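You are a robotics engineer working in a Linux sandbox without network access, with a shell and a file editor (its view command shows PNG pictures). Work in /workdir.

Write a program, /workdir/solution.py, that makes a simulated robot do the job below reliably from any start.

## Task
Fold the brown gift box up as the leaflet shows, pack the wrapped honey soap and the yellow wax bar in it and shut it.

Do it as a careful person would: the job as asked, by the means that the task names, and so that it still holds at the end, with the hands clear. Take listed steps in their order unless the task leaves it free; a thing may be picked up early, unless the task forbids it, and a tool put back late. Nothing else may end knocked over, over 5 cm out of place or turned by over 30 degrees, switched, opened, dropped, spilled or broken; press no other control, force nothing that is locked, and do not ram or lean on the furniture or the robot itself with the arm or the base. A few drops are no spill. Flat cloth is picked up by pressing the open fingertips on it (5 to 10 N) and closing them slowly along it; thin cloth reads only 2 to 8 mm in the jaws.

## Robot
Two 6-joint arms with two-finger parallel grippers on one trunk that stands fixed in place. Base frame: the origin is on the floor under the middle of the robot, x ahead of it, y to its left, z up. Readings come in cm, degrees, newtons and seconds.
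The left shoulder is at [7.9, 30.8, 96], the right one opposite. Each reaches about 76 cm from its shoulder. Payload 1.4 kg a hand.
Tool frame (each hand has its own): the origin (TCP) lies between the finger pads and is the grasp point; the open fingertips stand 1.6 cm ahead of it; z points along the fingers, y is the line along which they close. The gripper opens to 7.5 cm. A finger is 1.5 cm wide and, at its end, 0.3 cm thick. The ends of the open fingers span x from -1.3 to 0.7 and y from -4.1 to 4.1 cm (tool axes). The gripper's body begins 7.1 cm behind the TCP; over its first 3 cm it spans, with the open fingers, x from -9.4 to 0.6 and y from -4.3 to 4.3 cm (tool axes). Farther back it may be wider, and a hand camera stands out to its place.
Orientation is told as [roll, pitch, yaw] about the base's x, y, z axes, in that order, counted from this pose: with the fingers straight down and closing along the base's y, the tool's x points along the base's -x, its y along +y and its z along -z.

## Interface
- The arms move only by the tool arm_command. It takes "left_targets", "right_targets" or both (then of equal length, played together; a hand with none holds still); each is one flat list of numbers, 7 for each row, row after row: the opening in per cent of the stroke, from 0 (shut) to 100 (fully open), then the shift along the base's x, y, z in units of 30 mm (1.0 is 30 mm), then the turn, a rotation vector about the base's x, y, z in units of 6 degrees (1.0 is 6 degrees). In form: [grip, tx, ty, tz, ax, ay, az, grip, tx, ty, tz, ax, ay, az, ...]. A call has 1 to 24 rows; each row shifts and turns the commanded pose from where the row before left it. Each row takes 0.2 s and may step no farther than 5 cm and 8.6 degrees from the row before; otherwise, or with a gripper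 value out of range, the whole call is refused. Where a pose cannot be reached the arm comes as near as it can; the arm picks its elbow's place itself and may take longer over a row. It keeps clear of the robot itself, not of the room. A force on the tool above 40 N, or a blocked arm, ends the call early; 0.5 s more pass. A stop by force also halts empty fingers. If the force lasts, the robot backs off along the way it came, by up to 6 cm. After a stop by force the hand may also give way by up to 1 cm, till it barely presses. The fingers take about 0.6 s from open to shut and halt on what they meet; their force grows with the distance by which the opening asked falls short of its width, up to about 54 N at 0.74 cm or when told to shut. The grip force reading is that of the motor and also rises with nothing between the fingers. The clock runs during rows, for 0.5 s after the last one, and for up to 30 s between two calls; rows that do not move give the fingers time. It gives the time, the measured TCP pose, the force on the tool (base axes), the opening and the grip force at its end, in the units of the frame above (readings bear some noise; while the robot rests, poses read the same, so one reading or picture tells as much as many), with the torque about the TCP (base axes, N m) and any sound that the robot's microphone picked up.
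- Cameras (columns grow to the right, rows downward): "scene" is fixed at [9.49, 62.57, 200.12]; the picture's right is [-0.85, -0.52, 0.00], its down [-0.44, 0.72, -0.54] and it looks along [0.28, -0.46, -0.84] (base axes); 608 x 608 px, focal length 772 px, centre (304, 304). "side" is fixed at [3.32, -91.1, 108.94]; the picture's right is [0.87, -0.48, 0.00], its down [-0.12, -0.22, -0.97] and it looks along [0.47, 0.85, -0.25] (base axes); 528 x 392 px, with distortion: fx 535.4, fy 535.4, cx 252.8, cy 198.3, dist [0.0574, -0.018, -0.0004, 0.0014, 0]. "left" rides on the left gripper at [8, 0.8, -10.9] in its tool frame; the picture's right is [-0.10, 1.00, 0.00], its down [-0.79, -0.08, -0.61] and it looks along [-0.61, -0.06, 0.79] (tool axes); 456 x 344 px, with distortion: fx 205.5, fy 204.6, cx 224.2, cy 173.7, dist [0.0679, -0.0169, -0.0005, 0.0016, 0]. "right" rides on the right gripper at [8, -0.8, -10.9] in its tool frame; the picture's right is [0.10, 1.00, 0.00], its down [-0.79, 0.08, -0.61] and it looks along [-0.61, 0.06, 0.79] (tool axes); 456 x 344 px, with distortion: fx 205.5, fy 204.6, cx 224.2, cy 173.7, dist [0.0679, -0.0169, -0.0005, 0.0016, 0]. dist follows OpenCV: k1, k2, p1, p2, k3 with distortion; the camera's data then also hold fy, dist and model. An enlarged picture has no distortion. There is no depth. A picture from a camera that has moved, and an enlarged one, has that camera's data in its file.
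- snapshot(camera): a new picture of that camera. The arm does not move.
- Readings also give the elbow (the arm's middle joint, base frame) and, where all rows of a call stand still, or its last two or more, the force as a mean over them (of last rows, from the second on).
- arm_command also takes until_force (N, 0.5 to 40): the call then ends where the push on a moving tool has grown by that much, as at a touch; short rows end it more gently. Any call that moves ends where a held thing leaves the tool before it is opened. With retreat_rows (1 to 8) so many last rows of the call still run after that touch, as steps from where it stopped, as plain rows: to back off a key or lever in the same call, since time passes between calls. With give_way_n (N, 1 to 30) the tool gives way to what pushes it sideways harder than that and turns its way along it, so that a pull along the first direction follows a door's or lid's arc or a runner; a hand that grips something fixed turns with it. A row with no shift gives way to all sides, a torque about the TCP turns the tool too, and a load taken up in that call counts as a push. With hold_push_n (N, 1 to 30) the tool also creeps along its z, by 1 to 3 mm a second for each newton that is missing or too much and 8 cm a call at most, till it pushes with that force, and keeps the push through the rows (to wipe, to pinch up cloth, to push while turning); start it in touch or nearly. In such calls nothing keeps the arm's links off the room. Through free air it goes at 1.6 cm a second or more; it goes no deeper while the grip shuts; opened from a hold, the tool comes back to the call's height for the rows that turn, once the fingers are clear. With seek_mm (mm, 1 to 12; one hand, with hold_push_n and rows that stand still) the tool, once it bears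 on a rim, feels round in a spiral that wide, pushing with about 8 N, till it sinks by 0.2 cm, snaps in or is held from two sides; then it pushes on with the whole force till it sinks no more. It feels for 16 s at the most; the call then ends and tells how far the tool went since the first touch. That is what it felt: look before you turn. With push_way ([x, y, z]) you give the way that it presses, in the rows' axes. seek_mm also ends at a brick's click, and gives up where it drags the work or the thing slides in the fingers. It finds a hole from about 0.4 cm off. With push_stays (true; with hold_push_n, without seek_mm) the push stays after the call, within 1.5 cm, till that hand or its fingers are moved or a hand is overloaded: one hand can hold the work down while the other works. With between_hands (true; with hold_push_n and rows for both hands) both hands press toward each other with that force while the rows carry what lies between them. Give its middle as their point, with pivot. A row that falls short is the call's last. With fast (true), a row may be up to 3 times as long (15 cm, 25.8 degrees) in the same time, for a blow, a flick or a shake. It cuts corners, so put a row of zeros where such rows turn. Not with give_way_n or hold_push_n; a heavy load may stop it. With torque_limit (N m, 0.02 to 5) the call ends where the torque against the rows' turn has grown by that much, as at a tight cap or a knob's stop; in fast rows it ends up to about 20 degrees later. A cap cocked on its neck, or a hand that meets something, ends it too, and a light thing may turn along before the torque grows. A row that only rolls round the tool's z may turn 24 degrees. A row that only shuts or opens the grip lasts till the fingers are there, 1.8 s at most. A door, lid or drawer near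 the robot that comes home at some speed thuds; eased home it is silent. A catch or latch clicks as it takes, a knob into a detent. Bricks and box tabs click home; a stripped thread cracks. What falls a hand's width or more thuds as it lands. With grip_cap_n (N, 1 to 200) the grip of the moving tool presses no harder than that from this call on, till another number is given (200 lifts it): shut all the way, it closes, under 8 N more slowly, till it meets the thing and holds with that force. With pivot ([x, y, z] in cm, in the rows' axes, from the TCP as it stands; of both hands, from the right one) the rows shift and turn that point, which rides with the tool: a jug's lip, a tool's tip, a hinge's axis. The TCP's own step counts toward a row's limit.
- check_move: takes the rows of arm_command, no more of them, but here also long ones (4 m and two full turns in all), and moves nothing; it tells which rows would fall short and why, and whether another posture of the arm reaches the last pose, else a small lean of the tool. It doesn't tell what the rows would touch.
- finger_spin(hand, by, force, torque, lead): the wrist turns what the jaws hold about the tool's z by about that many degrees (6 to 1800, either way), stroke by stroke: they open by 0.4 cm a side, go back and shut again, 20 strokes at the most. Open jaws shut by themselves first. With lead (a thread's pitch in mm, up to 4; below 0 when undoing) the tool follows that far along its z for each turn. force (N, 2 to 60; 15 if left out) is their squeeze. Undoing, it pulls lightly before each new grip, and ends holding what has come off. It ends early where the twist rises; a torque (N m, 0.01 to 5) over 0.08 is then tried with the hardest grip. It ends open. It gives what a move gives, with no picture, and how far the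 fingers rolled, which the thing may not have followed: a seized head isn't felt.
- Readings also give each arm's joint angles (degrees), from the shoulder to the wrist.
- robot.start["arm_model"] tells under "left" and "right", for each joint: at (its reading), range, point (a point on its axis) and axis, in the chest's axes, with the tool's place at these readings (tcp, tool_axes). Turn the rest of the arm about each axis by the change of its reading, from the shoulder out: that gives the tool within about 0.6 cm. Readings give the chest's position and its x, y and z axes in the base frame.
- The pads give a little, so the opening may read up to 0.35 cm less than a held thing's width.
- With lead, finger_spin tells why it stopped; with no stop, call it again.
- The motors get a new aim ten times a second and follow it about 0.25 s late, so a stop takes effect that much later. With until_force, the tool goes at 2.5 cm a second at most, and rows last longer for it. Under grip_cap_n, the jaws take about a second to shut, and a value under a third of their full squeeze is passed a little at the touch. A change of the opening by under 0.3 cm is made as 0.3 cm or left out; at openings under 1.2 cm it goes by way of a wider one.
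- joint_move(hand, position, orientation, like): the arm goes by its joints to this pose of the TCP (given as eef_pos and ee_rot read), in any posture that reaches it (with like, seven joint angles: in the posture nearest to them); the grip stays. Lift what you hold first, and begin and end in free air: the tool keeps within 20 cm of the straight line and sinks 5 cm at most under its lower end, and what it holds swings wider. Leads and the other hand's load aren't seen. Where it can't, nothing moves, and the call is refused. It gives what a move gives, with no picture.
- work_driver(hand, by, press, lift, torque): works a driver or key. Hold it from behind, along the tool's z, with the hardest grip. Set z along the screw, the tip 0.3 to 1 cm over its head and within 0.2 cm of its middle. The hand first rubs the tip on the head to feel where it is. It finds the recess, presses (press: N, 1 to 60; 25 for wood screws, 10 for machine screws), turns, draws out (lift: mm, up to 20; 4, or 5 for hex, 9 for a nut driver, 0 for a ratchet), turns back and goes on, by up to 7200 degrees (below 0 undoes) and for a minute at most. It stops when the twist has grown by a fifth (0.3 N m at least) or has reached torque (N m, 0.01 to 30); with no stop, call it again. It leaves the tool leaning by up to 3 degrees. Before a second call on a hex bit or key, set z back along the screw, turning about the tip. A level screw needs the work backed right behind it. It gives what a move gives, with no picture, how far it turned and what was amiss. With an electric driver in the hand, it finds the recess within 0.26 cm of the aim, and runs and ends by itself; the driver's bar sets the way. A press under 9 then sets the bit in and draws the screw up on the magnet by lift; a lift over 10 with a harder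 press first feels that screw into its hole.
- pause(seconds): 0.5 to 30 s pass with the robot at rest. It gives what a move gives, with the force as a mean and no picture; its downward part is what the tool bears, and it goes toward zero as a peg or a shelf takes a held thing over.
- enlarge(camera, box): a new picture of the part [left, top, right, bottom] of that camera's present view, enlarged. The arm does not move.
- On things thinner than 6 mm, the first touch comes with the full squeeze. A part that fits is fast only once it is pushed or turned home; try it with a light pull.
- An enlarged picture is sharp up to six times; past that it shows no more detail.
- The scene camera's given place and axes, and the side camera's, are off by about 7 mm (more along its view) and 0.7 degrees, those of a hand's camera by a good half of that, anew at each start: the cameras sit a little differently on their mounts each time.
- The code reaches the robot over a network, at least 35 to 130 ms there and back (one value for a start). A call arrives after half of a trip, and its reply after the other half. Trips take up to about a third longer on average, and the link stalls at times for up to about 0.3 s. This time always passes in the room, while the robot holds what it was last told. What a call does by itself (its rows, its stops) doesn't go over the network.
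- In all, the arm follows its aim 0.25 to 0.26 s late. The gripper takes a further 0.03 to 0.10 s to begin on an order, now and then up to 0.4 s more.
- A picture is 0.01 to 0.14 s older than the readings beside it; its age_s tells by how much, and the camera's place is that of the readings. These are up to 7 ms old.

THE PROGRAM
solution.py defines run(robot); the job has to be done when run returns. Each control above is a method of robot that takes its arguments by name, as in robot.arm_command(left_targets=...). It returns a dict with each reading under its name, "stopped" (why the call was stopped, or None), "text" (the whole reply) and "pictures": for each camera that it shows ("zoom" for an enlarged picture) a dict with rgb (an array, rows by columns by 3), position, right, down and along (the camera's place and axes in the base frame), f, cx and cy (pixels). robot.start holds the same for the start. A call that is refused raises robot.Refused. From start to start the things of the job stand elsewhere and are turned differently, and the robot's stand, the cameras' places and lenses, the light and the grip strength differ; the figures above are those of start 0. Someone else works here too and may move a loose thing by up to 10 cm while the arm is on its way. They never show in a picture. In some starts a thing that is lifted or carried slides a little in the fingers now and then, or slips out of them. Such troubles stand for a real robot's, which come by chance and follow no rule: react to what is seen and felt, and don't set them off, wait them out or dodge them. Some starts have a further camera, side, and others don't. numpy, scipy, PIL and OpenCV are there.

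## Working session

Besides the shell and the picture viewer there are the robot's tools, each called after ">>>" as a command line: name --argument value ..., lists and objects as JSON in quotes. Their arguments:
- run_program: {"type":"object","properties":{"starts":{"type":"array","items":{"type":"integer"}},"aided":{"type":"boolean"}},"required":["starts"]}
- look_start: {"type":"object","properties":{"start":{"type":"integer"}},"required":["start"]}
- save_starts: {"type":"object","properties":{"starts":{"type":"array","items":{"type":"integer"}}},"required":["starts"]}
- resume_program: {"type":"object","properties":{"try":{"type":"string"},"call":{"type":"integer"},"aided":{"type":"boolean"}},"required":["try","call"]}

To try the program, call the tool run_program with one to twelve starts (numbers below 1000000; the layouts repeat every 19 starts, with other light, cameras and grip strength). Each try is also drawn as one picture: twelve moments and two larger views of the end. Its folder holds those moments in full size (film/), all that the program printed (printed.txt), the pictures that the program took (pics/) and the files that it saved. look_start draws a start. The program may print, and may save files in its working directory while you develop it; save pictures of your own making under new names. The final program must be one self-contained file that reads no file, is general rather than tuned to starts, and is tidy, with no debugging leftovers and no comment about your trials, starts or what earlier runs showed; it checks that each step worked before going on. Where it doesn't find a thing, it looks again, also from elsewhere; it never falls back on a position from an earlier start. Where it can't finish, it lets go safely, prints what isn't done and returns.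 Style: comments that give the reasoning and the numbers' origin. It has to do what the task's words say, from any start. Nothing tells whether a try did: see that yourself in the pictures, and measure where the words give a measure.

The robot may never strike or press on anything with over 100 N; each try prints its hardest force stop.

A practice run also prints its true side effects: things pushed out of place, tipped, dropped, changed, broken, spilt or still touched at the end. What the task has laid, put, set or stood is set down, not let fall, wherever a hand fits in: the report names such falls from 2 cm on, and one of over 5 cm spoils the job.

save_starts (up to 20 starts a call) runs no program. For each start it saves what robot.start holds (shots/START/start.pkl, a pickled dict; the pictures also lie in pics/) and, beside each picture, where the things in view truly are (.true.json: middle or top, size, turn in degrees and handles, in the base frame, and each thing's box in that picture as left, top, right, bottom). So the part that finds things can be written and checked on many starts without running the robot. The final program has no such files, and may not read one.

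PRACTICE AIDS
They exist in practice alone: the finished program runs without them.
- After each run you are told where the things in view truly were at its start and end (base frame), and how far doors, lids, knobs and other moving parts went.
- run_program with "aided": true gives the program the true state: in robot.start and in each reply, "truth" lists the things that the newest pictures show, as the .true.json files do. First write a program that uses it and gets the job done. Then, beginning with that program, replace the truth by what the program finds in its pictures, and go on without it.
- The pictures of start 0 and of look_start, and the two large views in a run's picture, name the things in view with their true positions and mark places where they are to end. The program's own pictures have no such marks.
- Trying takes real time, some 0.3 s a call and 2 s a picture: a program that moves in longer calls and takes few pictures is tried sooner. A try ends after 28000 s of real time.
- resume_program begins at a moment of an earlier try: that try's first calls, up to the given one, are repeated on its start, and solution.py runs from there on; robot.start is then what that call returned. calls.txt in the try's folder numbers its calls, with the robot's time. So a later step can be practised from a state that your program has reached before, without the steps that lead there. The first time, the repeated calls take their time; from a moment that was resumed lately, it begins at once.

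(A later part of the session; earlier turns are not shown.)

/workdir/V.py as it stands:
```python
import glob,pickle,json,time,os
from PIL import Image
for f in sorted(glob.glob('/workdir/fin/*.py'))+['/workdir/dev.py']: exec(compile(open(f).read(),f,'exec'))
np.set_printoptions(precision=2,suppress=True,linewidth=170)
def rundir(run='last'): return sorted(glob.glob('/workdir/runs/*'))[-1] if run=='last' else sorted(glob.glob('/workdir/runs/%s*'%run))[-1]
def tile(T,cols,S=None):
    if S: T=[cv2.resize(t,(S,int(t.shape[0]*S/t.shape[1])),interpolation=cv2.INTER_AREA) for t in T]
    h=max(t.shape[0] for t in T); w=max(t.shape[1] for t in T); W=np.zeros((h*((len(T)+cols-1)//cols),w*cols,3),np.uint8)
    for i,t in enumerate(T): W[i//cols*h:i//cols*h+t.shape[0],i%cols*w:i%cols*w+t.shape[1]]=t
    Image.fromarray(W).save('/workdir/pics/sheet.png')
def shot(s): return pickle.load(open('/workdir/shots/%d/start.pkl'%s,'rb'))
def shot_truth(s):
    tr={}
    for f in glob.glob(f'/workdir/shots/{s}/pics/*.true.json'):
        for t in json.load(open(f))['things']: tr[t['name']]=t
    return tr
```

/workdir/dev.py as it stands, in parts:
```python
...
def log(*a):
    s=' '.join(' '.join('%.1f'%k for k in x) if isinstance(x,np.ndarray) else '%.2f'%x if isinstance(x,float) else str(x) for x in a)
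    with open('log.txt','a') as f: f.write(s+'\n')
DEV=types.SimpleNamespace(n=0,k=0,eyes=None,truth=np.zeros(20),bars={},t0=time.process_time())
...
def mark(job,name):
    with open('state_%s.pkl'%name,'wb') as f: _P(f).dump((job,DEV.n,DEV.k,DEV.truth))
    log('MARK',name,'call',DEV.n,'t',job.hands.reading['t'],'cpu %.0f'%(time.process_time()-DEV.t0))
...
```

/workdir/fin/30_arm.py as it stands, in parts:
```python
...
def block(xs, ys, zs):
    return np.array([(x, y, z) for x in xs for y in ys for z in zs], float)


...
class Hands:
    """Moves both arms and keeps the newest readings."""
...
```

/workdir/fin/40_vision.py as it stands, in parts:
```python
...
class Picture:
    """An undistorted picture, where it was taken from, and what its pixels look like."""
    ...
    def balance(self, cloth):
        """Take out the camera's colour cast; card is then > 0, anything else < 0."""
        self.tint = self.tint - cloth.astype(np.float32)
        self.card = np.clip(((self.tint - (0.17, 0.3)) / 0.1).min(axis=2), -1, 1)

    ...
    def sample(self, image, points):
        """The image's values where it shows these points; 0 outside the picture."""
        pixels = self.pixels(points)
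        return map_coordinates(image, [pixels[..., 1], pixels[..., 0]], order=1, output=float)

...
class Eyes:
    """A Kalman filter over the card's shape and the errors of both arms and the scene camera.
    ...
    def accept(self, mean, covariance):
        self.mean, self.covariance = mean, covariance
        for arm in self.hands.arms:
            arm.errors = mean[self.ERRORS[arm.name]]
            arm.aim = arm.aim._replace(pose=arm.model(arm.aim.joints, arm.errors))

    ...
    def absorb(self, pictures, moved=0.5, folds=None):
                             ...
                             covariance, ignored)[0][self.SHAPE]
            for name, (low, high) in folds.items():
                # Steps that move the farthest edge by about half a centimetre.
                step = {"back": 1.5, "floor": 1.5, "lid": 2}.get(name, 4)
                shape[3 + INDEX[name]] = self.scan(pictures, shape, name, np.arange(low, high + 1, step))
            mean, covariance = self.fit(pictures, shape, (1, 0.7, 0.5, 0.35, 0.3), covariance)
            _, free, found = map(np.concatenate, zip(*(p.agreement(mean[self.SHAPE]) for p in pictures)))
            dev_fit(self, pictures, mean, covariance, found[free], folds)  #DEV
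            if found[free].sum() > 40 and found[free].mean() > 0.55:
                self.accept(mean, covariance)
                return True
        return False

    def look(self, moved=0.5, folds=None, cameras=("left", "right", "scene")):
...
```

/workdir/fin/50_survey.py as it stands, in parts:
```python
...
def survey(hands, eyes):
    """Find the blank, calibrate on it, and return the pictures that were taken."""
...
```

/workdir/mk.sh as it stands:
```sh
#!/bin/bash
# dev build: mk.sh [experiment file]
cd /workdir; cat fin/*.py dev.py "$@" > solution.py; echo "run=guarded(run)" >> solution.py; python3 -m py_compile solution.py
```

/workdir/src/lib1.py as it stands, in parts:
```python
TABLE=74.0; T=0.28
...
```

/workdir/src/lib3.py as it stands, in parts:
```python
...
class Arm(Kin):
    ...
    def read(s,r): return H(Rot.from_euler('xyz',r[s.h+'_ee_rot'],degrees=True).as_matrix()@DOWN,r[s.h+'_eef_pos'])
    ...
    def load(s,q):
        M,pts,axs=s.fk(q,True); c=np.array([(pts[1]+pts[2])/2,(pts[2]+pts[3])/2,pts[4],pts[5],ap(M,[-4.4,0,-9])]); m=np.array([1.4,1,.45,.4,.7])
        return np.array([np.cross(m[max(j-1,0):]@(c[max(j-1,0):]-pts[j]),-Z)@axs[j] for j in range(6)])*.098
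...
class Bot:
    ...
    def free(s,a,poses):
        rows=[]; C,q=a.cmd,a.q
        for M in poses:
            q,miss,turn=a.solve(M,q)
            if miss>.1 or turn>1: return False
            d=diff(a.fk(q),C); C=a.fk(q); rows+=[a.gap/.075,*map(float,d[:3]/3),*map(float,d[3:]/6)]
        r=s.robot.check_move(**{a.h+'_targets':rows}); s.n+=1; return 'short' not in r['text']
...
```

```bash
cd /workdir && cat exp/e35.py; cat src/lib3.py | head -220
```

```text
def run(robot):
    b=restore(robot,'059_start15/state_packed.pkl')
    try:
        for a,o in ((b.R,b.L),(b.L,b.R)):
            M=pinch_front(b,o,89); b.move(o,[To(force=-14*Z),about(ap(M,TIP),b.B[:3,0],-4)@M]); sense(b,o.h); wing(b,a)
            if a is b.L: b.mark('wings'); b.move(o,[M]); tuck(b,a)
            park(b,a); b.move(o,[M]); unpinch(b,o); park(b,o); sense(b)
        b.peek('flaps'); b.mark('flaps'); shut(b,b.L,b.R); park(b,b.L); park(b,b.R); b.call('pause',seconds=20); b.peek('end')
    finally: b.save()
from collections import namedtuple
import re
def inv(M): return H(M[:3,:3].T,-M[:3,:3].T@M[:3,3])
def rv(R): return Rot.from_matrix(R).as_rotvec(degrees=True)
def diff(A,B): return np.r_[A[:3,3]-B[:3,3],rv(A[:3,:3]@B[:3,:3].T)]
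def blend(A,B,t): return H(Rot.from_rotvec(rv(B[:3,:3]@A[:3,:3].T)*t,degrees=True).as_matrix()@A[:3,:3],A[:3,3]+(B[:3,3]-A[:3,3])*t)
TIP=np.array([0.05,0,1.6]); O3=np.zeros(3)
def at(p,R,local=TIP): return H(R,np.asarray(p,float)-R@np.asarray(local,float))
def shifted(M,d): return H(M[:3,:3],M[:3,3]+d)
To=namedtuple('To','pose gap force at',defaults=(None,)*4)
class Unreachable(Exception): pass
class Stopped(Exception): pass
class Arm(Kin):
    SIG=np.r_[[1.5,1.5,1.5,2,2.5,2.5],[.6,.6,.6,.8,1.2,.5],[.4,.4,.4,.7,.7,2.],[.01,.1,.15,.5,.7,.01]]
    off=O3; K=np.array([80,80,80,10,10,10.]); DRAG=np.array([.06,.25,.12,.12,.2,.08])
    def __init__(s,start,h):
        Kin.__init__(s,start,h); s.h=h; s.side=1 if h=='left' else -1; s.par=np.zeros(24)
        s.eye=inv(s.read(start))@ortho(cam_pose(start['pictures'][h])); s.eye0=s.eye.copy()
        s.gap=min(7.5,start[h+'_gripper_width']); s.sync(start)
    def read(s,r): return H(Rot.from_euler('xyz',r[s.h+'_ee_rot'],degrees=True).as_matrix()@DOWN,r[s.h+'_eef_pos'])
    def joints(s,r): return np.array(r[s.h+'_joint angles'])[[0,1,3,4,5,6]]
    def sync(s,r):
        s.cmd=s.read(r); s.q=s.joints(r); s.goal=s.where(r); s.bias=np.zeros(6); s.force=O3; s.at=TIP; s.way=np.zeros(6)
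    def load(s,q):
        M,pts,axs=s.fk(q,True); c=np.array([(pts[1]+pts[2])/2,(pts[2]+pts[3])/2,pts[4],pts[5],ap(M,[-4.4,0,-9])]); m=np.array([1.4,1,.45,.4,.7])
        return np.array([np.cross(m[max(j-1,0):]@(c[max(j-1,0):]-pts[j]),-Z)@axs[j] for j in range(6)])*.098
    def true(s,q,par=None,tau=None):
        p=s.par if par is None else par; tau=s.load(q) if tau is None else tau
        return shifted(nudge(s.fk(q+p[:6]+p[18:]*tau),p[6:12],np.array([35,0,80.]))@nudge(np.eye(4),p[12:18],np.zeros(3)),s.off)
    def where(s,r,par=None):
        q=s.joints(r); return s.true(q,par)@inv(s.fk(q))@s.read(r)
    def solve(s,M,q,point=TIP):
        """joints that put the point where M has it; the turn gives way at a joint's limit"""
        q=np.array(q,float); lo,hi=s.lim[:,0]+2,s.lim[:,1]-2; w=np.array([1,1,1,.02,.02,.02])
        for _ in range(40):
            A=s.true(q); e=np.r_[ap(M,point)-ap(A,point),diff(M,A)[3:]]
            if np.abs(e).max()<0.02: break
            F,pts,axs=s.fk(q,True); J=np.vstack([np.cross(axs,ap(F,point)-pts).T*np.pi/180,axs.T])*w[:,None]
            for _ in range(3):
                d=np.linalg.solve(J.T@J+1e-6*np.eye(6),J.T@(e*w)); out=((q<=lo)&(d<0))|((q>=hi)&(d>0))
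                if not out.any(): break
                J[:,out]=0
            if np.abs(d).max()<.01: break
            q=np.clip(q+d*min(1,10/np.abs(d).max()),lo,hi)
        return q,np.linalg.norm(e[:3]),np.linalg.norm(e[3:])
    def wind(s,q,force,point):
        M,pts,axs=s.fk(q,True); return np.degrees(np.cross(axs,ap(M,point)-pts)@force/100/s.K)
class Bot:
    def __init__(s,robot):
        s.robot=robot; s.r=robot.start; s.pics={}; s.data=[]
        s.L=Arm(s.r,'left'); s.R=Arm(s.r,'right'); s.n=0; s.cams={k:{a:b for a,b in v.items()} for k,v in s.r['pictures'].items()}; s.B=None; s.ang={}
    def mark(s,name):
        d={k:v for k,v in s.__dict__.items() if k not in ('robot','pics','data')}
        for k in 'LR': d[k]=dict(d[k].__dict__)
        pickle.dump(d,open('state_%s.pkl'%name,'wb')); log('MARK',name,'call',s.n)
    def call(s,name,**kw):
        r=getattr(s.robot,name)(**kw); s.n+=1
        if 'left_eef_pos' in r:
            s.r=r; extra=[l for l in r['text'].split('\n') if not l.startswith(('t:','left_','right_','chest','left joints','right joints','stops so far'))]
            if extra: log('  >>',s.n,' | '.join(extra))
        return r
    def plan(s,a,wps,step,deg):
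        rows=[]; worst=0; M0,g0,F0,q,way,P=a.goal,a.gap,a.force,a.q,a.way,a.at
        for w in wps:
            w=w if isinstance(w,To) else To(w)
            M1=M0 if w.pose is None else w.pose; g1=g0 if w.gap is None else w.gap; F1=F0 if w.force is None else np.array(w.force,float); P=P if w.at is None else np.array(w.at,float)
            d=diff(M1,M0); n=max(1,int(np.ceil(max(np.linalg.norm(d[:3])/step,np.linalg.norm(d[3:])/deg,np.linalg.norm(F1-F0)/3)-1e-6)))
            for i in range(1,n+1):
                M=blend(M0,M1,i/n); F=F0+(F1-F0)*i/n; g=g0+(g1-g0)*i/n
                q1,miss,turn=a.solve(M,q,P)
                if miss>.4 or turn>40: log('UNREACH',a.h,M[:3,3],q1,miss,turn); raise Unreachable()
                if turn>.1: M=a.true(q1); worst=max(worst,turn)
                way=np.clip(way+(q1-q)/.3,-1,1); q=q1
                rows.append((a.fk(np.clip(q+a.bias+a.wind(q,F,P)+way*a.DRAG,a.lim[:,0],a.lim[:,1])),M,g,q,F,P,way))
            M0,g0,F0=M1,g1,F1
        if worst>3: log('  leans',a.h,round(worst),'last',round(turn))
        return rows
    def move(s,*jobs,step=3.0,deg=7.5,**opt):
        """move(arm,[poses],arm2,[poses])"""
        now=lambda a:(a.cmd,a.goal,a.gap,a.q,a.force,a.at,a.way)
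        P={a:s.plan(a,w,step,deg) for a,w in zip(jobs[::2],jobs[1::2])}; n=max(map(len,P.values()))
        P={a:p+p[-1:]*(n-len(p)) for a,p in P.items()}; i=0; again=0
        while i<n:
            args={a.h+'_targets':[] for a in P}; sent=[]
            while i<n and len(sent)<24:
                D={a:diff(P[a][i][0],a.cmd) for a in P}; k=int(max(max(np.linalg.norm(d[:3])/4.8,np.linalg.norm(d[3:])/8.4) for d in D.values()))+1
                for a,d in D.items():
                    C=blend(a.cmd,P[a][i][0],1/k); _,a.goal,a.gap,a.q,a.force,a.at,a.way=P[a][i]; a.cmd=C
                    args[a.h+'_targets']+=[float(np.clip(a.gap/.075,0,100)),*map(float,d[:3]/k/3),*map(float,d[3:]/k/6)]
                sent.append(i); i+=k==1
            r=s.call('arm_command',**args,**opt)
            if r['stopped'] and 'left the tool' in r['text'] and again<4:
                again+=1; i=sent[min(int(re.search(r'in row (\d+)',r['text']).group(1)),len(sent))-1]
                for a in (s.L,s.R):
                    if a not in P: P[a]=[now(a)]*n
                    a.cmd=a.read(r)
            elif r['stopped']:
                for a in (s.L,s.R): a.sync(r)
                raise Stopped(r['stopped'])
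    def grip(s,a,gap,cap=200):
        a.gap=gap
        for _ in range(3):
            w=s.r[a.h+'_gripper_width']; r=s.call('arm_command',**{a.h+'_targets':[float(np.clip(gap/.075,0,100)),0,0,0,0,0,0]},grip_cap_n=cap)
            if r['stopped']:
                for k in (s.L,s.R): k.sync(r)
            if abs(r[a.h+'_gripper_width']-w)<.1 or abs(r[a.h+'_gripper_width']-gap)<.15: break
        return r[a.h+'_gripper_width']
    def free(s,a,poses):
        rows=[]; C,q=a.cmd,a.q
        for M in poses:
            q,miss,turn=a.solve(M,q)
            if miss>.1 or turn>1: return False
            d=diff(a.fk(q),C); C=a.fk(q); rows+=[a.gap/.075,*map(float,d[:3]/3),*map(float,d[3:]/6)]
        r=s.robot.check_move(**{a.h+'_targets':rows}); s.n+=1; return 'short' not in r['text']
    def lag(s,a):
        M=a.where(s.r); return np.r_[ap(a.goal,a.at)-ap(M,a.at),diff(a.goal,M)[3:]]
    def trim(s,*arms,n=2,tol=0.06):
        for _ in range(n):
            jobs=[]
            for a in arms:
                if np.linalg.norm(s.lag(a)[:3])>tol: a.bias=a.bias+np.linalg.solve(a.jac(a.q)[1],diff(a.goal,a.where(s.r))); jobs+=[a,[To()]]
            if jobs: s.move(*jobs)
    def snap(s,name,cam,box=None):
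        r=s.call('snapshot',camera=cam) if box is None else s.call('enlarge',camera=cam,box=[int(b) for b in box])
        p=dict(list(r['pictures'].values())[0]); p['truth']=r.get('truth'); p['read']={k:v for k,v in s.r.items() if k.startswith(('left_','right_'))}
        if cam in('left','right'): a=s.L if cam=='left' else s.R; p['M']=a.where(s.r)@a.eye
        p['B']=s.B; p['cam']=cam; p['hands']={a.h:(a.where(s.r),s.r[a.h+'_gripper_width']) for a in (s.L,s.R)}
        if name: s.pics[name]=dict(p)
        return p
    def zoom(s,name,cam,P,half):
        c=s.cams[cam]; q=proj(c,np.array(P,float)); r=half*c['f']/np.linalg.norm(np.array(P)-c['position'])
        Hh,W=c['rgb'].shape[:2]; r=min(r,Hh/2); q=np.clip(q,r,[W-r,Hh-r])
        return s.snap(name,cam,[q[0]-r,q[1]-r,q[0]+r,q[1]+r])
    def peek(s,name,loc=(0,0,5),half=20,cams=('scene','side')):
        for c in cams:
            if c in s.cams: p=s.zoom(name+'_'+c[:2],c,ap(s.B,loc),half); note(s,p)
        log('PEEK',name,s.n,state(s))
    def save(s): pickle.dump(s.pics,open('pics.pkl','wb')); pickle.dump(s.data,open('data.pkl','wb'))
def restore(robot,path):
    b=Bot.__new__(Bot); b.robot=robot; b.pics={}; b.data=[]; b.__dict__.update(pickle.load(open('/workdir/runs/'+path,'rb')))
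    for k in 'LR':
        a=Arm.__new__(Arm); a.__dict__.update(getattr(b,k)); setattr(b,k,a)
        if not hasattr(a,'gap'): a.gap=a.grip*.075; a.bias=np.zeros(6); a.force=O3; a.at=TIP; a.way=np.zeros(6)
    return b
NAMES={'front wall':'front','back wall':'back','lid':'lid','tuck flap':'tuck'}
for _s,_k in (('left','L'),('right','R')): NAMES.update({_s+' front ear':'fear'+_k,_s+' back ear':'bear'+_k,_s+' outer wall':'outer'+_k,_s+' wall top':'top'+_k,_s+' inner wall':'inner'+_k,_s+' lid wing':'wing'+_k})
def note(b,c):
    b.fresh=set(getattr(b,'fresh',()))
    for t in c['truth'] or []:
        if t['name']=='brown gift box': b.tb=t; b.fresh.add('box')
        elif t['name'][15:] in NAMES and 'now' in t: b.ang[NAMES[t['name'][15:]]]=t['now']; b.fresh.add(NAMES[t['name'][15:]])
r1=lambda x:' '.join('%.1f'%k for k in x)
def state(b):
    s=' '.join('%s=%.0f'%(k,v) for k,v in sorted(b.ang.items()) if k in b.fresh and abs(v)>.7 and abs(v-getattr(b,'told',{}).get(k,0))>.7)
    b.told={**getattr(b,'told',{}),**{k:v for k,v in b.ang.items() if k in b.fresh}}
    if 'box' in b.fresh: s+=' | box '+r1([*ap(inv(b.B),b.tb['centre'])[:2],(b.tb['yaw']-np.degrees(np.arctan2(b.B[1,0],b.B[0,0]))+180)%360-180])+(' tilt %s'%b.tb['tilt'] if b.tb['tilt'] else '')
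    b.fresh=set(); return s
def tell(b,name,a):
    M=a.where(b.r); Rb=b.B[:3,:3].T; lag=b.lag(a)
    return '%s %s%d tip %s lag %s (%.0f) F %s w %.2f'%(name,a.h[0],b.n,r1(ap(inv(b.B),ap(M,a.at))),r1(Rb@lag[:3]),np.linalg.norm(lag[3:]),' '.join('%.0f'%k for k in Rb@b.r[a.h+'_contact_force']),b.r[a.h+'_gripper_width'])
def cam(b,name,a,box=None,also=None):
    c=b.snap(name,a.h,box); note(b,c); log(tell(b,name,a),'|',state(b),*(['| other lag',r1(b.B[:3,:3].T@b.lag(also)[:3])] if also else []))
def pol(c,a,r): return c[0]+r*np.cos(np.radians(a)),c[1]+r*np.sin(np.radians(a))
def tip_pixels(c,M,width):
    """the two fingertips' ends in an enlarged picture over the card; M: camera in tool frame"""
    g=cv2.GaussianBlur(c['rgb'][...,0].astype(np.float32),(0,0),1.0); out=[]; s=c['f']/14.4
    for y in (-1,1):
        q=projM(c,M,np.array([0.6,y*(width/2+.15),1.55])); x0,y0=np.maximum(q-1.3*s,0).astype(int); x1,y1=(q+[1.3*s,2*s]).astype(int)
        w=g[y0:y1,x0:x1]; m=(w<(np.percentile(w,5)+np.median(w[:int(.4*s)]))/2).astype(np.uint8)
        n,l,st,_=cv2.connectedComponentsWithStats(m); m=l==1+np.argmax(st[1:,4])
        top=np.argmax(m.sum(1)>=2); k=int(.25*s); xs=np.nonzero(m[top:top+k])[1]
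        out.append([x0+xs.mean()+.5,y0+top])
    return np.array(out)
def calibrate(b,arm,views):
    from scipy.optimize import least_squares
    D=[(arm.joints(r),inv(arm.fk(arm.joints(r)))@arm.read(r),arm.load(arm.joints(r)),M@inv(arm.eye)) for r,M in views]
    def res(p): return np.array([diff(arm.true(q,p,tau)@E,M) for q,E,tau,M in D])
    w=np.array([1/.08]*3+[1/.25]*3)
    s=least_squares(lambda p:np.r_[(res(p)*w).ravel(),p/arm.SIG],arm.par,loss='soft_l1'); arm.par=s.x
    log('cal',arm.h,'rms',np.sqrt((res(s.x)**2).mean(0)),'par',s.x)
U,V,W=X,Y,Z
```

```bash
cd /workdir && cat > exp/f1.py <<'EOF'
class Job: pass
def save_pics(name,pics,eyes):
    pickle.dump([dict(camera=p.camera,rgb=p.rgb,f=p.f,cx=p.centre[0],cy=p.centre[1],eye=p.eye,clear=np.packbits(p.clear),cloth=eyes.cloth[p.camera],truth=p.truth) for p in pics],open(name,'wb'))
def run(robot):
    job=Job(); job.hands=Hands(robot); job.eyes=DEV.eyes=Eyes(job.hands)
    pics=survey(job.hands,job.eyes)
    save_pics('survey.pkl',pics,job.eyes)
    for a in job.hands.arms: log('errors',a.name,a.errors)
    mark(job,'survey')
EOF
./mk.sh exp/f1.py && echo ok
```

```text
ok
```

>>> run_program --starts '[0,4]' --aided true

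```text
start 0: the program ran to its end; ended at 62 s after 55 calls; force stops 0; side effects: none; picture: runs/065_start0/film.png
truly, at the start (base frame, cm): brown gift box middle [43.5, -10.7, 74.1], turned -52.0 degrees; wrapped honey soap middle [69.2, 17.1, 75.0], turned -170.0 degrees; brown gift box inside top [43.8, -10.4, 74.3], turned -52.0 degrees; yellow wax bar middle [55.1, -43.3, 74.8], turned -160.0 degrees; brown gift box left inner wall middle [31.7, 4.7, 74.1], turned to 0.0 degrees (shut 90.0, open 0.0); brown gift box right front ear middle [43.8, -24.8, 74.1], turned to -0.0 degrees (shut 90.0, open 0.0); brown gift box left wall top middle [33.8, 2.0, 74.1], turned to 0.0 degrees (shut 90.0, open 0.0); brown gift box left lid wing middle [50.6, 8.0, 74.1], turned to 0.0 degrees (shut 90.0, open 0.0)
truly, at the end (base frame, cm): brown gift box middle [43.5, -10.7, 74.1], turned -52.0 degrees; wrapped honey soap middle [69.2, 17.1, 75.0], turned -170.0 degrees; brown gift box inside top [43.8, -10.4, 74.3], turned -52.0 degrees; yellow wax bar middle [55.1, -43.3, 74.8], turned -160.0 degrees; brown gift box right front ear middle [43.8, -24.8, 74.1], turned to -0.0 degrees (shut 90.0, open 0.0); brown gift box front wall middle [36.8, -15.8, 74.1], turned to 0.0 degrees (shut 90.0, open 0.0); brown gift box right outer wall middle [51.1, -20.6, 74.1], turned to -0.0 degrees (shut 90.0, open 0.0); brown gift box right wall top middle [53.3, -23.3, 74.1], turned to 0.0 degrees (shut 90.0, open 0.0); brown gift box right inner wall middle [55.3, -26.1, 74.1], turned to 0.0 degrees (shut 90.0, open 0.0); brown gift box left front ear middle [29.9, -6.8, 74.1], turned to -0.0 degrees (shut 90.0, open 0.0); brown gift box left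 inner wall middle [31.7, 4.7, 74.1], turned to 0.0 degrees (shut 90.0, open 0.0); brown gift box left lid wing middle [50.6, 8.0, 74.1], turned to 0.0 degrees (shut 90.0, open 0.0); brown gift box right back ear middle [57.1, -14.6, 74.1], turned to 0.0 degrees (shut 90.0, open 0.0); brown gift box left back ear middle [43.3, 3.5, 74.1], turned to 0.0 degrees (shut 90.0, open 0.0); brown gift box left wall top middle [33.8, 2.0, 74.1], turned to 0.0 degrees (shut 90.0, open 0.0); brown gift box left outer wall middle [35.9, -0.7, 74.1], turned to -0.0 degrees (shut 90.0, open 0.0)
truly, parts that move: brown gift box left inner wall turns from 90 (shut) to 0 (open) degrees: 0 at the start, 0 to 0 on the way, 0 at the end; brown gift box right front ear turns from 90 (shut) to 0 (open) degrees: -0 at the start, -0 to -0 on the way, -0 at the end; brown gift box left wall top turns from 90 (shut) to 0 (open) degrees: 0 at the start, 0 to 0 on the way, 0 at the end; brown gift box left lid wing turns from 90 (shut) to 0 (open) degrees: 0 at the start, 0 to 0 on the way, 0 at the end; brown gift box left back ear turns from 90 (shut) to 0 (open) degrees: 0 at the start, 0 to 0 on the way, 0 at the end; brown gift box left outer wall turns from 90 (shut) to 0 (open) degrees: -0 at the start, -0 to -0 on the way, -0 at the end; brown gift box left front ear turns from 90 (shut) to 0 (open) degrees: -0 at the start, -0 to -0 on the way, -0 at the end; brown gift box lid turns from 90 (shut) to 0 (open) degrees: -0 at the start, -0 to -0 on the way, -0 at the end

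start 4: the program ran to its end; ended at 57 s after 55 calls; force stops 0; side effects: none; picture: runs/065_start4/film.png
truly, at the start (base frame, cm): brown gift box middle [31.4, -1.7, 74.1], turned -27.0 degrees; wrapped honey soap middle [25.0, 23.5, 75.0], turned 52.0 degrees; brown gift box inside top [31.6, -1.3, 74.3], turned -27.0 degrees; yellow wax bar middle [23.0, -34.6, 74.8], turned 115.0 degrees; brown gift box back wall middle [35.2, 6.0, 74.1], turned to -0.0 degrees (shut 90.0, open 0.0); brown gift box left back ear middle [25.0, 10.9, 74.1], turned to 0.0 degrees (shut 90.0, open 0.0); brown gift box left lid wing middle [29.6, 18.2, 74.1], turned to 0.0 degrees (shut 90.0, open 0.0); brown gift box lid middle [39.0, 13.5, 74.1], turned to -0.0 degrees (shut 90.0, open 0.0); brown gift box left outer wall middle [20.2, 3.9, 74.1], turned to -0.0 degrees (shut 90.0, open 0.0); brown gift box tuck flap middle [42.6, 20.7, 74.1], turned to -0.0 degrees (shut 90.0, open 0.0); brown gift box left wall top middle [17.1, 5.5, 74.1], turned to -0.0 degrees (shut 90.0, open 0.0); brown gift box right front ear middle [37.8, -14.3, 74.1], turned to -0.0 degrees (shut 90.0, open 0.0); brown gift box right lid wing middle [48.4, 8.8, 74.1], turned to 0.0 degrees (shut 90.0, open 0.0); brown gift box right back ear middle [45.3, 0.8, 74.1], turned to 0.0 degrees (shut 90.0, open 0.0); brown gift box left inner wall middle [14.0, 7.0, 74.1], turned to 0.0 degrees (shut 90.0, open 0.0); brown gift box front wall middle [27.6, -9.3, 74.1], turned to 0.0 degrees (shut 90.0, open 0.0)
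truly, at the end (base frame, cm): brown gift box middle [31.4, -1.7, 74.1], turned -27.0 degrees; wrapped honey soap middle [25.0, 23.5, 75.0], turned 52.0 degrees; brown gift box inside top [31.6, -1.3, 74.3], turned -27.0 degrees; yellow wax bar middle [23.0, -34.6, 74.8], turned 115.0 degrees; brown gift box tuck flap middle [42.6, 20.7, 74.1], turned to -0.0 degrees (shut 90.0, open 0.0); brown gift box left lid wing middle [29.6, 18.2, 74.1], turned to 0.0 degrees (shut 90.0, open 0.0); brown gift box right front ear middle [37.8, -14.3, 74.1], turned to -0.0 degrees (shut 90.0, open 0.0); brown gift box lid middle [39.0, 13.5, 74.1], turned to -0.0 degrees (shut 90.0, open 0.0); brown gift box left back ear middle [25.0, 10.9, 74.1], turned to 0.0 degrees (shut 90.0, open 0.0); brown gift box front wall middle [27.6, -9.3, 74.1], turned to 0.0 degrees (shut 90.0, open 0.0); brown gift box back wall middle [35.2, 6.0, 74.1], turned to -0.0 degrees (shut 90.0, open 0.0); brown gift box right wall top middle [45.7, -8.8, 74.1], turned to 0.0 degrees (shut 90.0, open 0.0); brown gift box right outer wall middle [42.6, -7.3, 74.1], turned to -0.0 degrees (shut 90.0, open 0.0); brown gift box right inner wall middle [48.8, -10.3, 74.1], turned to 0.0 degrees (shut 90.0, open 0.0); brown gift box right lid wing middle [48.4, 8.8, 74.1], turned to 0.0 degrees (shut 90.0, open 0.0); leaflet middle [66.5, -24.5, 87.3], turned -79.0 degrees
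truly, parts that move: brown gift box back wall turns from 90 (shut) to 0 (open) degrees: -0 at the start, -0 to -0 on the way, -0 at the end; brown gift box left back ear turns from 90 (shut) to 0 (open) degrees: 0 at the start, 0 to 0 on the way, 0 at the end; brown gift box left lid wing turns from 90 (shut) to 0 (open) degrees: 0 at the start, 0 to 0 on the way, 0 at the end; brown gift box lid turns from 90 (shut) to 0 (open) degrees: -0 at the start, -0 to -0 on the way, -0 at the end; brown gift box left outer wall turns from 90 (shut) to 0 (open) degrees: -0 at the start, -0 to -0 on the way, -0 at the end; brown gift box tuck flap turns from 90 (shut) to 0 (open) degrees: -0 at the start, -0 to -0 on the way, -0 at the end; brown gift box left wall top turns from 90 (shut) to 0 (open) degrees: -0 at the start, -0 to -0 on the way, -0 at the end; brown gift box right front ear turns from 90 (shut) to 0 (open) degrees: -0 at the start, -0 to -0 on the way, -0 at the end
```

```bash
cd /workdir && cat runs/065_start0/log.txt | cut -c1-200; tail -5 runs/065_start4/log.txt; grep -c fit runs/065_start4/log.txt; grep tips runs/065_start4/log.txt; ls runs/065_start0 | head -50 | tr '\n' ' '
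```

```text
fit1 c5 slr q0.93/660 box 43.8 -11.4 -53 (err 0.3 -0.7 -1)
fit2 c7 l q0.86/192 box 43.8 -11.4 -53 (err 0.3 -0.7 -1)
fit3 c9 l q0.91/168 box 43.6 -11.3 -53 (err 0.1 -0.6 -1)
fit4 c11 l q0.89/136 box 43.6 -11.3 -53 (err 0.1 -0.6 -1)
fit5 c13 l q0.93/178 box 43.6 -11.4 -53 (err 0.1 -0.7 -1)
fit6 c15 l q0.90/198 box 43.6 -11.3 -53 (err 0.1 -0.6 -1)
fit7 c17 l q0.95/221 box 43.5 -11.3 -53 (err 0.0 -0.6 -1)
fit8 c19 l q0.96/230 box 43.5 -11.3 -53 (err 0.0 -0.6 -1)
fit9 c21 l q0.91/215 box 43.5 -11.3 -53 (err 0.0 -0.6 -1)
fit10 c23 l q0.96/201 box 43.5 -11.3 -53 (err 0.0 -0.6 -1)
fit11 c25 l q0.93/14 box 43.5 -11.3 -53 (err -0.0 -0.6 -1)
fit12 c25 l q0.87/15 box 43.3 -10.9 -53 (err -0.2 -0.2 -1)
fit13 c25 l q0.14/117 box 26.8 1.7 -85 (err -16.7 12.4 -33)
fit14 c27 l q0.96/113 box 43.5 -11.3 -53 (err 0.0 -0.6 -1)
tips left -1.6 -2.1 0.1 -1.4 5.22
fit15 c29 s q0.91/222 box 43.5 -11.2 -53 (err -0.0 -0.5 -1)
fit16 c32 r q0.93/227 box 44.0 -11.0 -52 (err 0.5 -0.3 -0)
fit17 c34 r q0.86/154 box 44.0 -11.1 -52 (err 0.5 -0.4 -0)
fit18 c36 r q0.88/138 box 44.0 -11.0 -52 (err 0.5 -0.3 -0)
fit19 c38 r q0.95/134 box 44.1 -11.0 -52 (err 0.6 -0.3 -0)
fit20 c40 r q0.94/103 box 44.1 -11.0 -52 (err 0.6 -0.3 -0)
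fit21 c42 r q0.95/170 box 44.0 -11.0 -52 (err 0.5 -0.3 -0)
fit22 c44 r q0.95/162 box 44.1 -11.0 -52 (err 0.6 -0.3 -0)
fit23 c46 r q0.95/133 box 44.1 -11.0 -52 (err 0.6 -0.3 -0)
fit24 c48 r q0.95/176 box 44.1 -11.0 -52 (err 0.6 -0.3 -0)
fit25 c50 r q0.98/63 box 44.1 -11.0 -52 (err 0.6 -0.3 -0)
fit26 c52 r q0.94/135 box 44.1 -11.0 -52 (err 0.6 -0.3 -0)
tips right -0.7 0.1 1.8 0.2 3.62
fit27 c54 s q0.91/199 box 44.2 -10.9 -52 (err 0.7 -0.2 -0)
errors left -0.3 0.4 -0.9 0.4 0.3 0.1 0.3 -0.1 0.2 -0.3 -0.6 -0.0 0.3 -0.6 -0.2 0.1 -0.2 0.2 0.1 0.0 0.3 0.4
errors right 1.0 0.2 -0.9 -2.6 3.8 1.0 -0.6 -0.0 0.4 0.1 -0.8 -0.1 -0.1 0.0 0.2 0.1 -0.4 0.1 0.0 0.0 0.3 0.4
MARK survey call 55 t 61.50 cpu 5
END calls 55 cpu 5
fit25 c54 s q0.95/183 box 31.2 -1.1 -26 (err -0.2 0.6 1)
errors left -0.7 -0.1 -0.1 0.9 -0.5 2.2 0.1 0.6 0.1 -0.2 -0.6 -0.2 -0.6 -0.3 0.9 -0.3 -0.3 -0.1 0.0 0.0 0.3 0.4
errors right 0.5 0.5 -0.6 -0.0 0.6 0.7 -0.0 0.1 0.4 -0.0 -1.0 0.0 0.1 0.2 -0.5 -0.1 0.1 -0.2 0.0 0.0 0.3 0.4
MARK survey call 55 t 56.60 cpu 4
END calls 55 cpu 4
25
tips left -0.6 0.3 2.8 -0.2 5.86
tips right -0.3 -1.7 0.6 -1.2 1.80
calls.txt film film.png fit001.jpg fit002.jpg fit003.jpg fit004.jpg fit005.jpg fit006.jpg fit007.jpg fit008.jpg fit009.jpg fit010.jpg fit011.jpg fit012.jpg fit013.jpg fit014.jpg fit015.jpg fit016.jpg fit017.jpg fit018.jpg fit019.jpg fit020.jpg fit021.jpg fit022.jpg fit023.jpg fit024.jpg fit025.jpg fit026.jpg fit027.jpg log.txt pics printed.txt solution.py state_survey.pkl survey.pkl 
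```

```bash
cd /workdir && cat > b1.py <<'EOF'
from V import *
for s in range(19):
    tr=shot_truth(s); f=lambda n:('%5.1f %5.1f %4.0f'%(*tr[n]['centre'][:2],tr[n]['yaw'])) if n in tr else '       -        '
    print(s,'box',f('brown gift box'),'| soap',f('wrapped honey soap'),'| wax',f('yellow wax bar'),'| leaf',f('leaflet'), 'side' in shot(s)['pictures'])
print(tr.get('leaflet'))
EOF
python3 b1.py; cat top.py | head -40
```

```text
0 box  43.5 -10.7  -52 | soap  69.2  17.1 -170 | wax  55.1 -43.3 -160 | leaf        -         True
1 box  35.6  -8.9  -98 | soap  48.4  18.2  131 | wax  48.1 -35.0 -161 | leaf        -         True
2 box  37.4  -2.8 -103 | soap  39.5  24.8   -9 | wax  48.8 -34.9   13 | leaf        -         True
3 box  45.7 -14.7  -32 | soap  59.3  33.1  125 | wax  59.4 -39.1   84 | leaf        -         True
4 box  31.4  -1.7  -27 | soap  25.0  23.5   52 | wax  23.0 -34.6  115 | leaf        -         True
5 box  55.5   0.4   64 | soap  54.9  22.2   21 | wax  42.7 -31.6  129 | leaf        -         True
6 box  39.5   9.1  -88 | soap  51.4  29.1 -164 | wax  60.0 -10.8  -43 | leaf        -         True
7 box  45.3   1.1 -137 | soap  45.3  24.6    4 | wax  41.9 -31.4  127 | leaf        -         True
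8 box  35.2   5.3  145 | soap  23.9  24.6  136 | wax  34.9 -36.4  172 | leaf        -         True
9 box  36.1   0.3  -53 | soap  36.4  22.3   19 | wax  28.7 -21.8  -19 | leaf        -         True
10 box  39.4  -8.2  -35 | soap  35.3  37.8  149 | wax  39.8 -30.2   74 | leaf        -         True
11 box  48.9   9.2  172 | soap  34.1  23.1 -101 | wax  34.7 -20.4  -13 | leaf        -         True
12 box  36.1  12.3   79 | soap  51.8  46.3  100 | wax  45.2 -20.5   93 | leaf        -         True
13 box  44.0   3.5 -138 | soap  61.5  36.3  -55 | wax  34.6 -28.5   78 | leaf        -         True
14 box  45.1  11.7  143 | soap  39.2  34.0  -14 | wax  34.3 -22.4   87 | leaf        -         True
15 box  33.4  -0.6  -14 | soap  45.7  46.3  114 | wax  31.9 -22.1  -24 | leaf        -         True
16 box  42.6  -4.9  -51 | soap  24.4  34.5 -150 | wax  35.3 -30.1   12 | leaf        -         True
17 box  42.2  -5.4 -156 | soap  45.5  31.0   53 | wax  37.3 -38.2 -165 | leaf        -         True
18 box  31.5   3.9 -142 | soap  26.1  34.9 -174 | wax  26.7 -25.9   35 | leaf        -         True
None
import pickle, numpy as np, cv2
from PIL import Image
def proj(p,P):
    d=P-p['position']
    z=d@p['along']
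    return np.stack([p['cx']+p['f']*(d@p['right'])/z, p['cy']+p['f']*(d@p['down'])/z],-1)
S=3.4
ys=np.arange(60,-60,-1/S); xs=np.arange(90,5,-1/S)
yy,xx=np.meshgrid(ys,xs)
P=np.stack([xx,yy,np.full(xx.shape,74.0)],-1)
T=[]
for s in range(19):
    p=pickle.load(open(f'shots/{s}/start.pkl','rb'))['pictures']['scene']
    q=proj(p,P).astype(np.float32)-0.5
    im=cv2.remap(p['rgb'],q[...,0],q[...,1],cv2.INTER_LINEAR)
    for x in range(10,90,10):
        r=int((90-x)*S); im[r,::3]=255; cv2.putText(im,str(x),(0,r),0,0.35,(255,255,0),1)
    for y in range(-40,41,20): im[::3,int((60-y)*S)]=255
    cv2.putText(im,str(s),(370,20),0,0.7,(255,0,0),2)
    T.append(im)
T.append(T[0]*0)
Image.fromarray(np.vstack([np.hstack(T[i:i+4]) for i in range(0,20,4)])).save('pics/top.png')
```

```bash
cd /workdir && cat >> V.py <<'EOF'
def load_pics(path):
    out=[]
    for d in pickle.load(open(path,'rb')):
        p=Picture(d['camera'],d,lambda e:d['eye'],None); p.clear=np.unpackbits(d['clear'])[:p.light.size].reshape(p.light.shape); p.balance(d['cloth']); out.append(p)
    return out
def view(fs,cols=3,S=None):
    tile([np.array(Image.open(f).convert('RGB')) for f in fs],cols,S)
EOF
cat > b2.py <<'EOF'
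from V import *
import sys
T=[]
for r in sys.argv[1:]:
    ps=load_pics(rundir(r)+'/survey.pkl')
    xs,ys=np.arange(90,10,-.25),np.arange(65,-65,-.25)
    G=block(xs,ys,(TABLE,)).reshape(len(xs),len(ys),3)
    n=0; cl=0; col=0
    for p in ps:
        ok=(p.sample(p.clear,G)>.99)&((G-p.eye[:3,3])@p.eye[:3,2]>1)
        t=np.stack([p.sample(p.tint[...,i],G) for i in (0,1)],-1)
        cloth=ok&(t[...,0]<.15)&(t[...,0]>-.12)&(np.abs(t[...,1])<.25)
        n=n+ok; cl=cl+cloth
    im=np.zeros(G.shape,np.uint8); im[...,1]=255*cl/np.maximum(n,1); im[...,0]=np.clip(n*15,0,255)*(cl==0); im[...,2]=(cl>0)*80
    p=ps[0]; sc=np.stack([p.sample(p.rgb[...,i],G) for i in range(3)],-1).astype(np.uint8)
    T+=[sc,im]
tile(T,2)
EOF
python3 b2.py 065_start0 065_start4
```

```text
(no output)
```

View /workdir/pics/sheet.png

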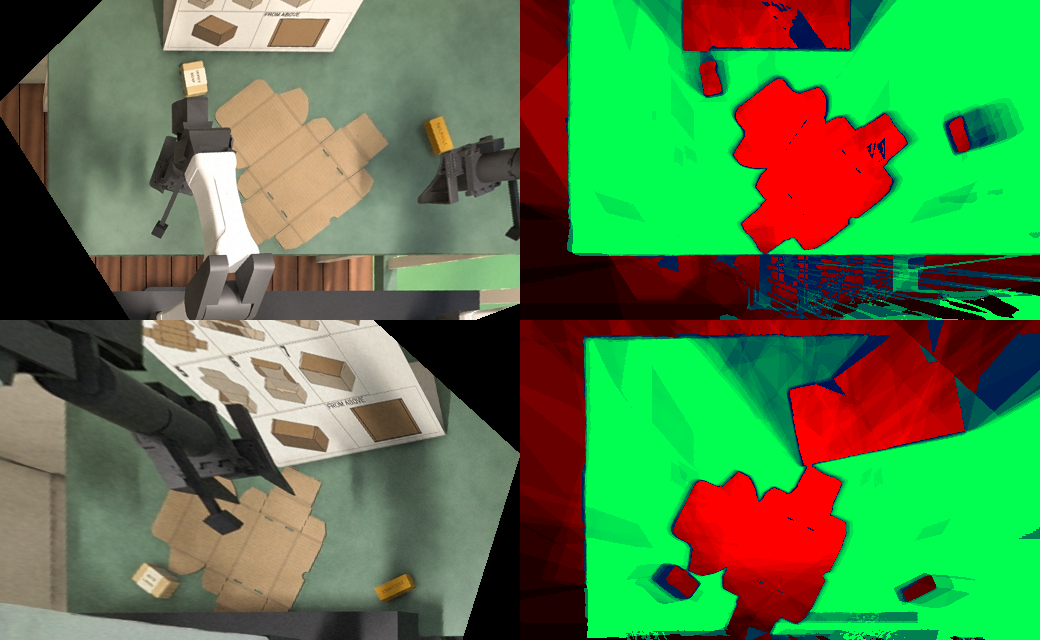

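```bash
cd /workdir && python3 - <<'EOF'
import re
s=open('fin/40_vision.py').read()
s=s.replace("""            if found[free].sum() > 40 and found[free].mean() > 0.55:
                self.accept(mean, covariance)
                return True
        return False
""","""            if free.sum() < 50:     # too little of the card is in view to tell
                break
            if found[free].mean() > 0.6:
                self.accept(mean, covariance)
                return True
        return False
""")
open('fin/40_vision.py','w').write(s)
EOF
./mk.sh exp/f1.py
```

```text
(no output)
```

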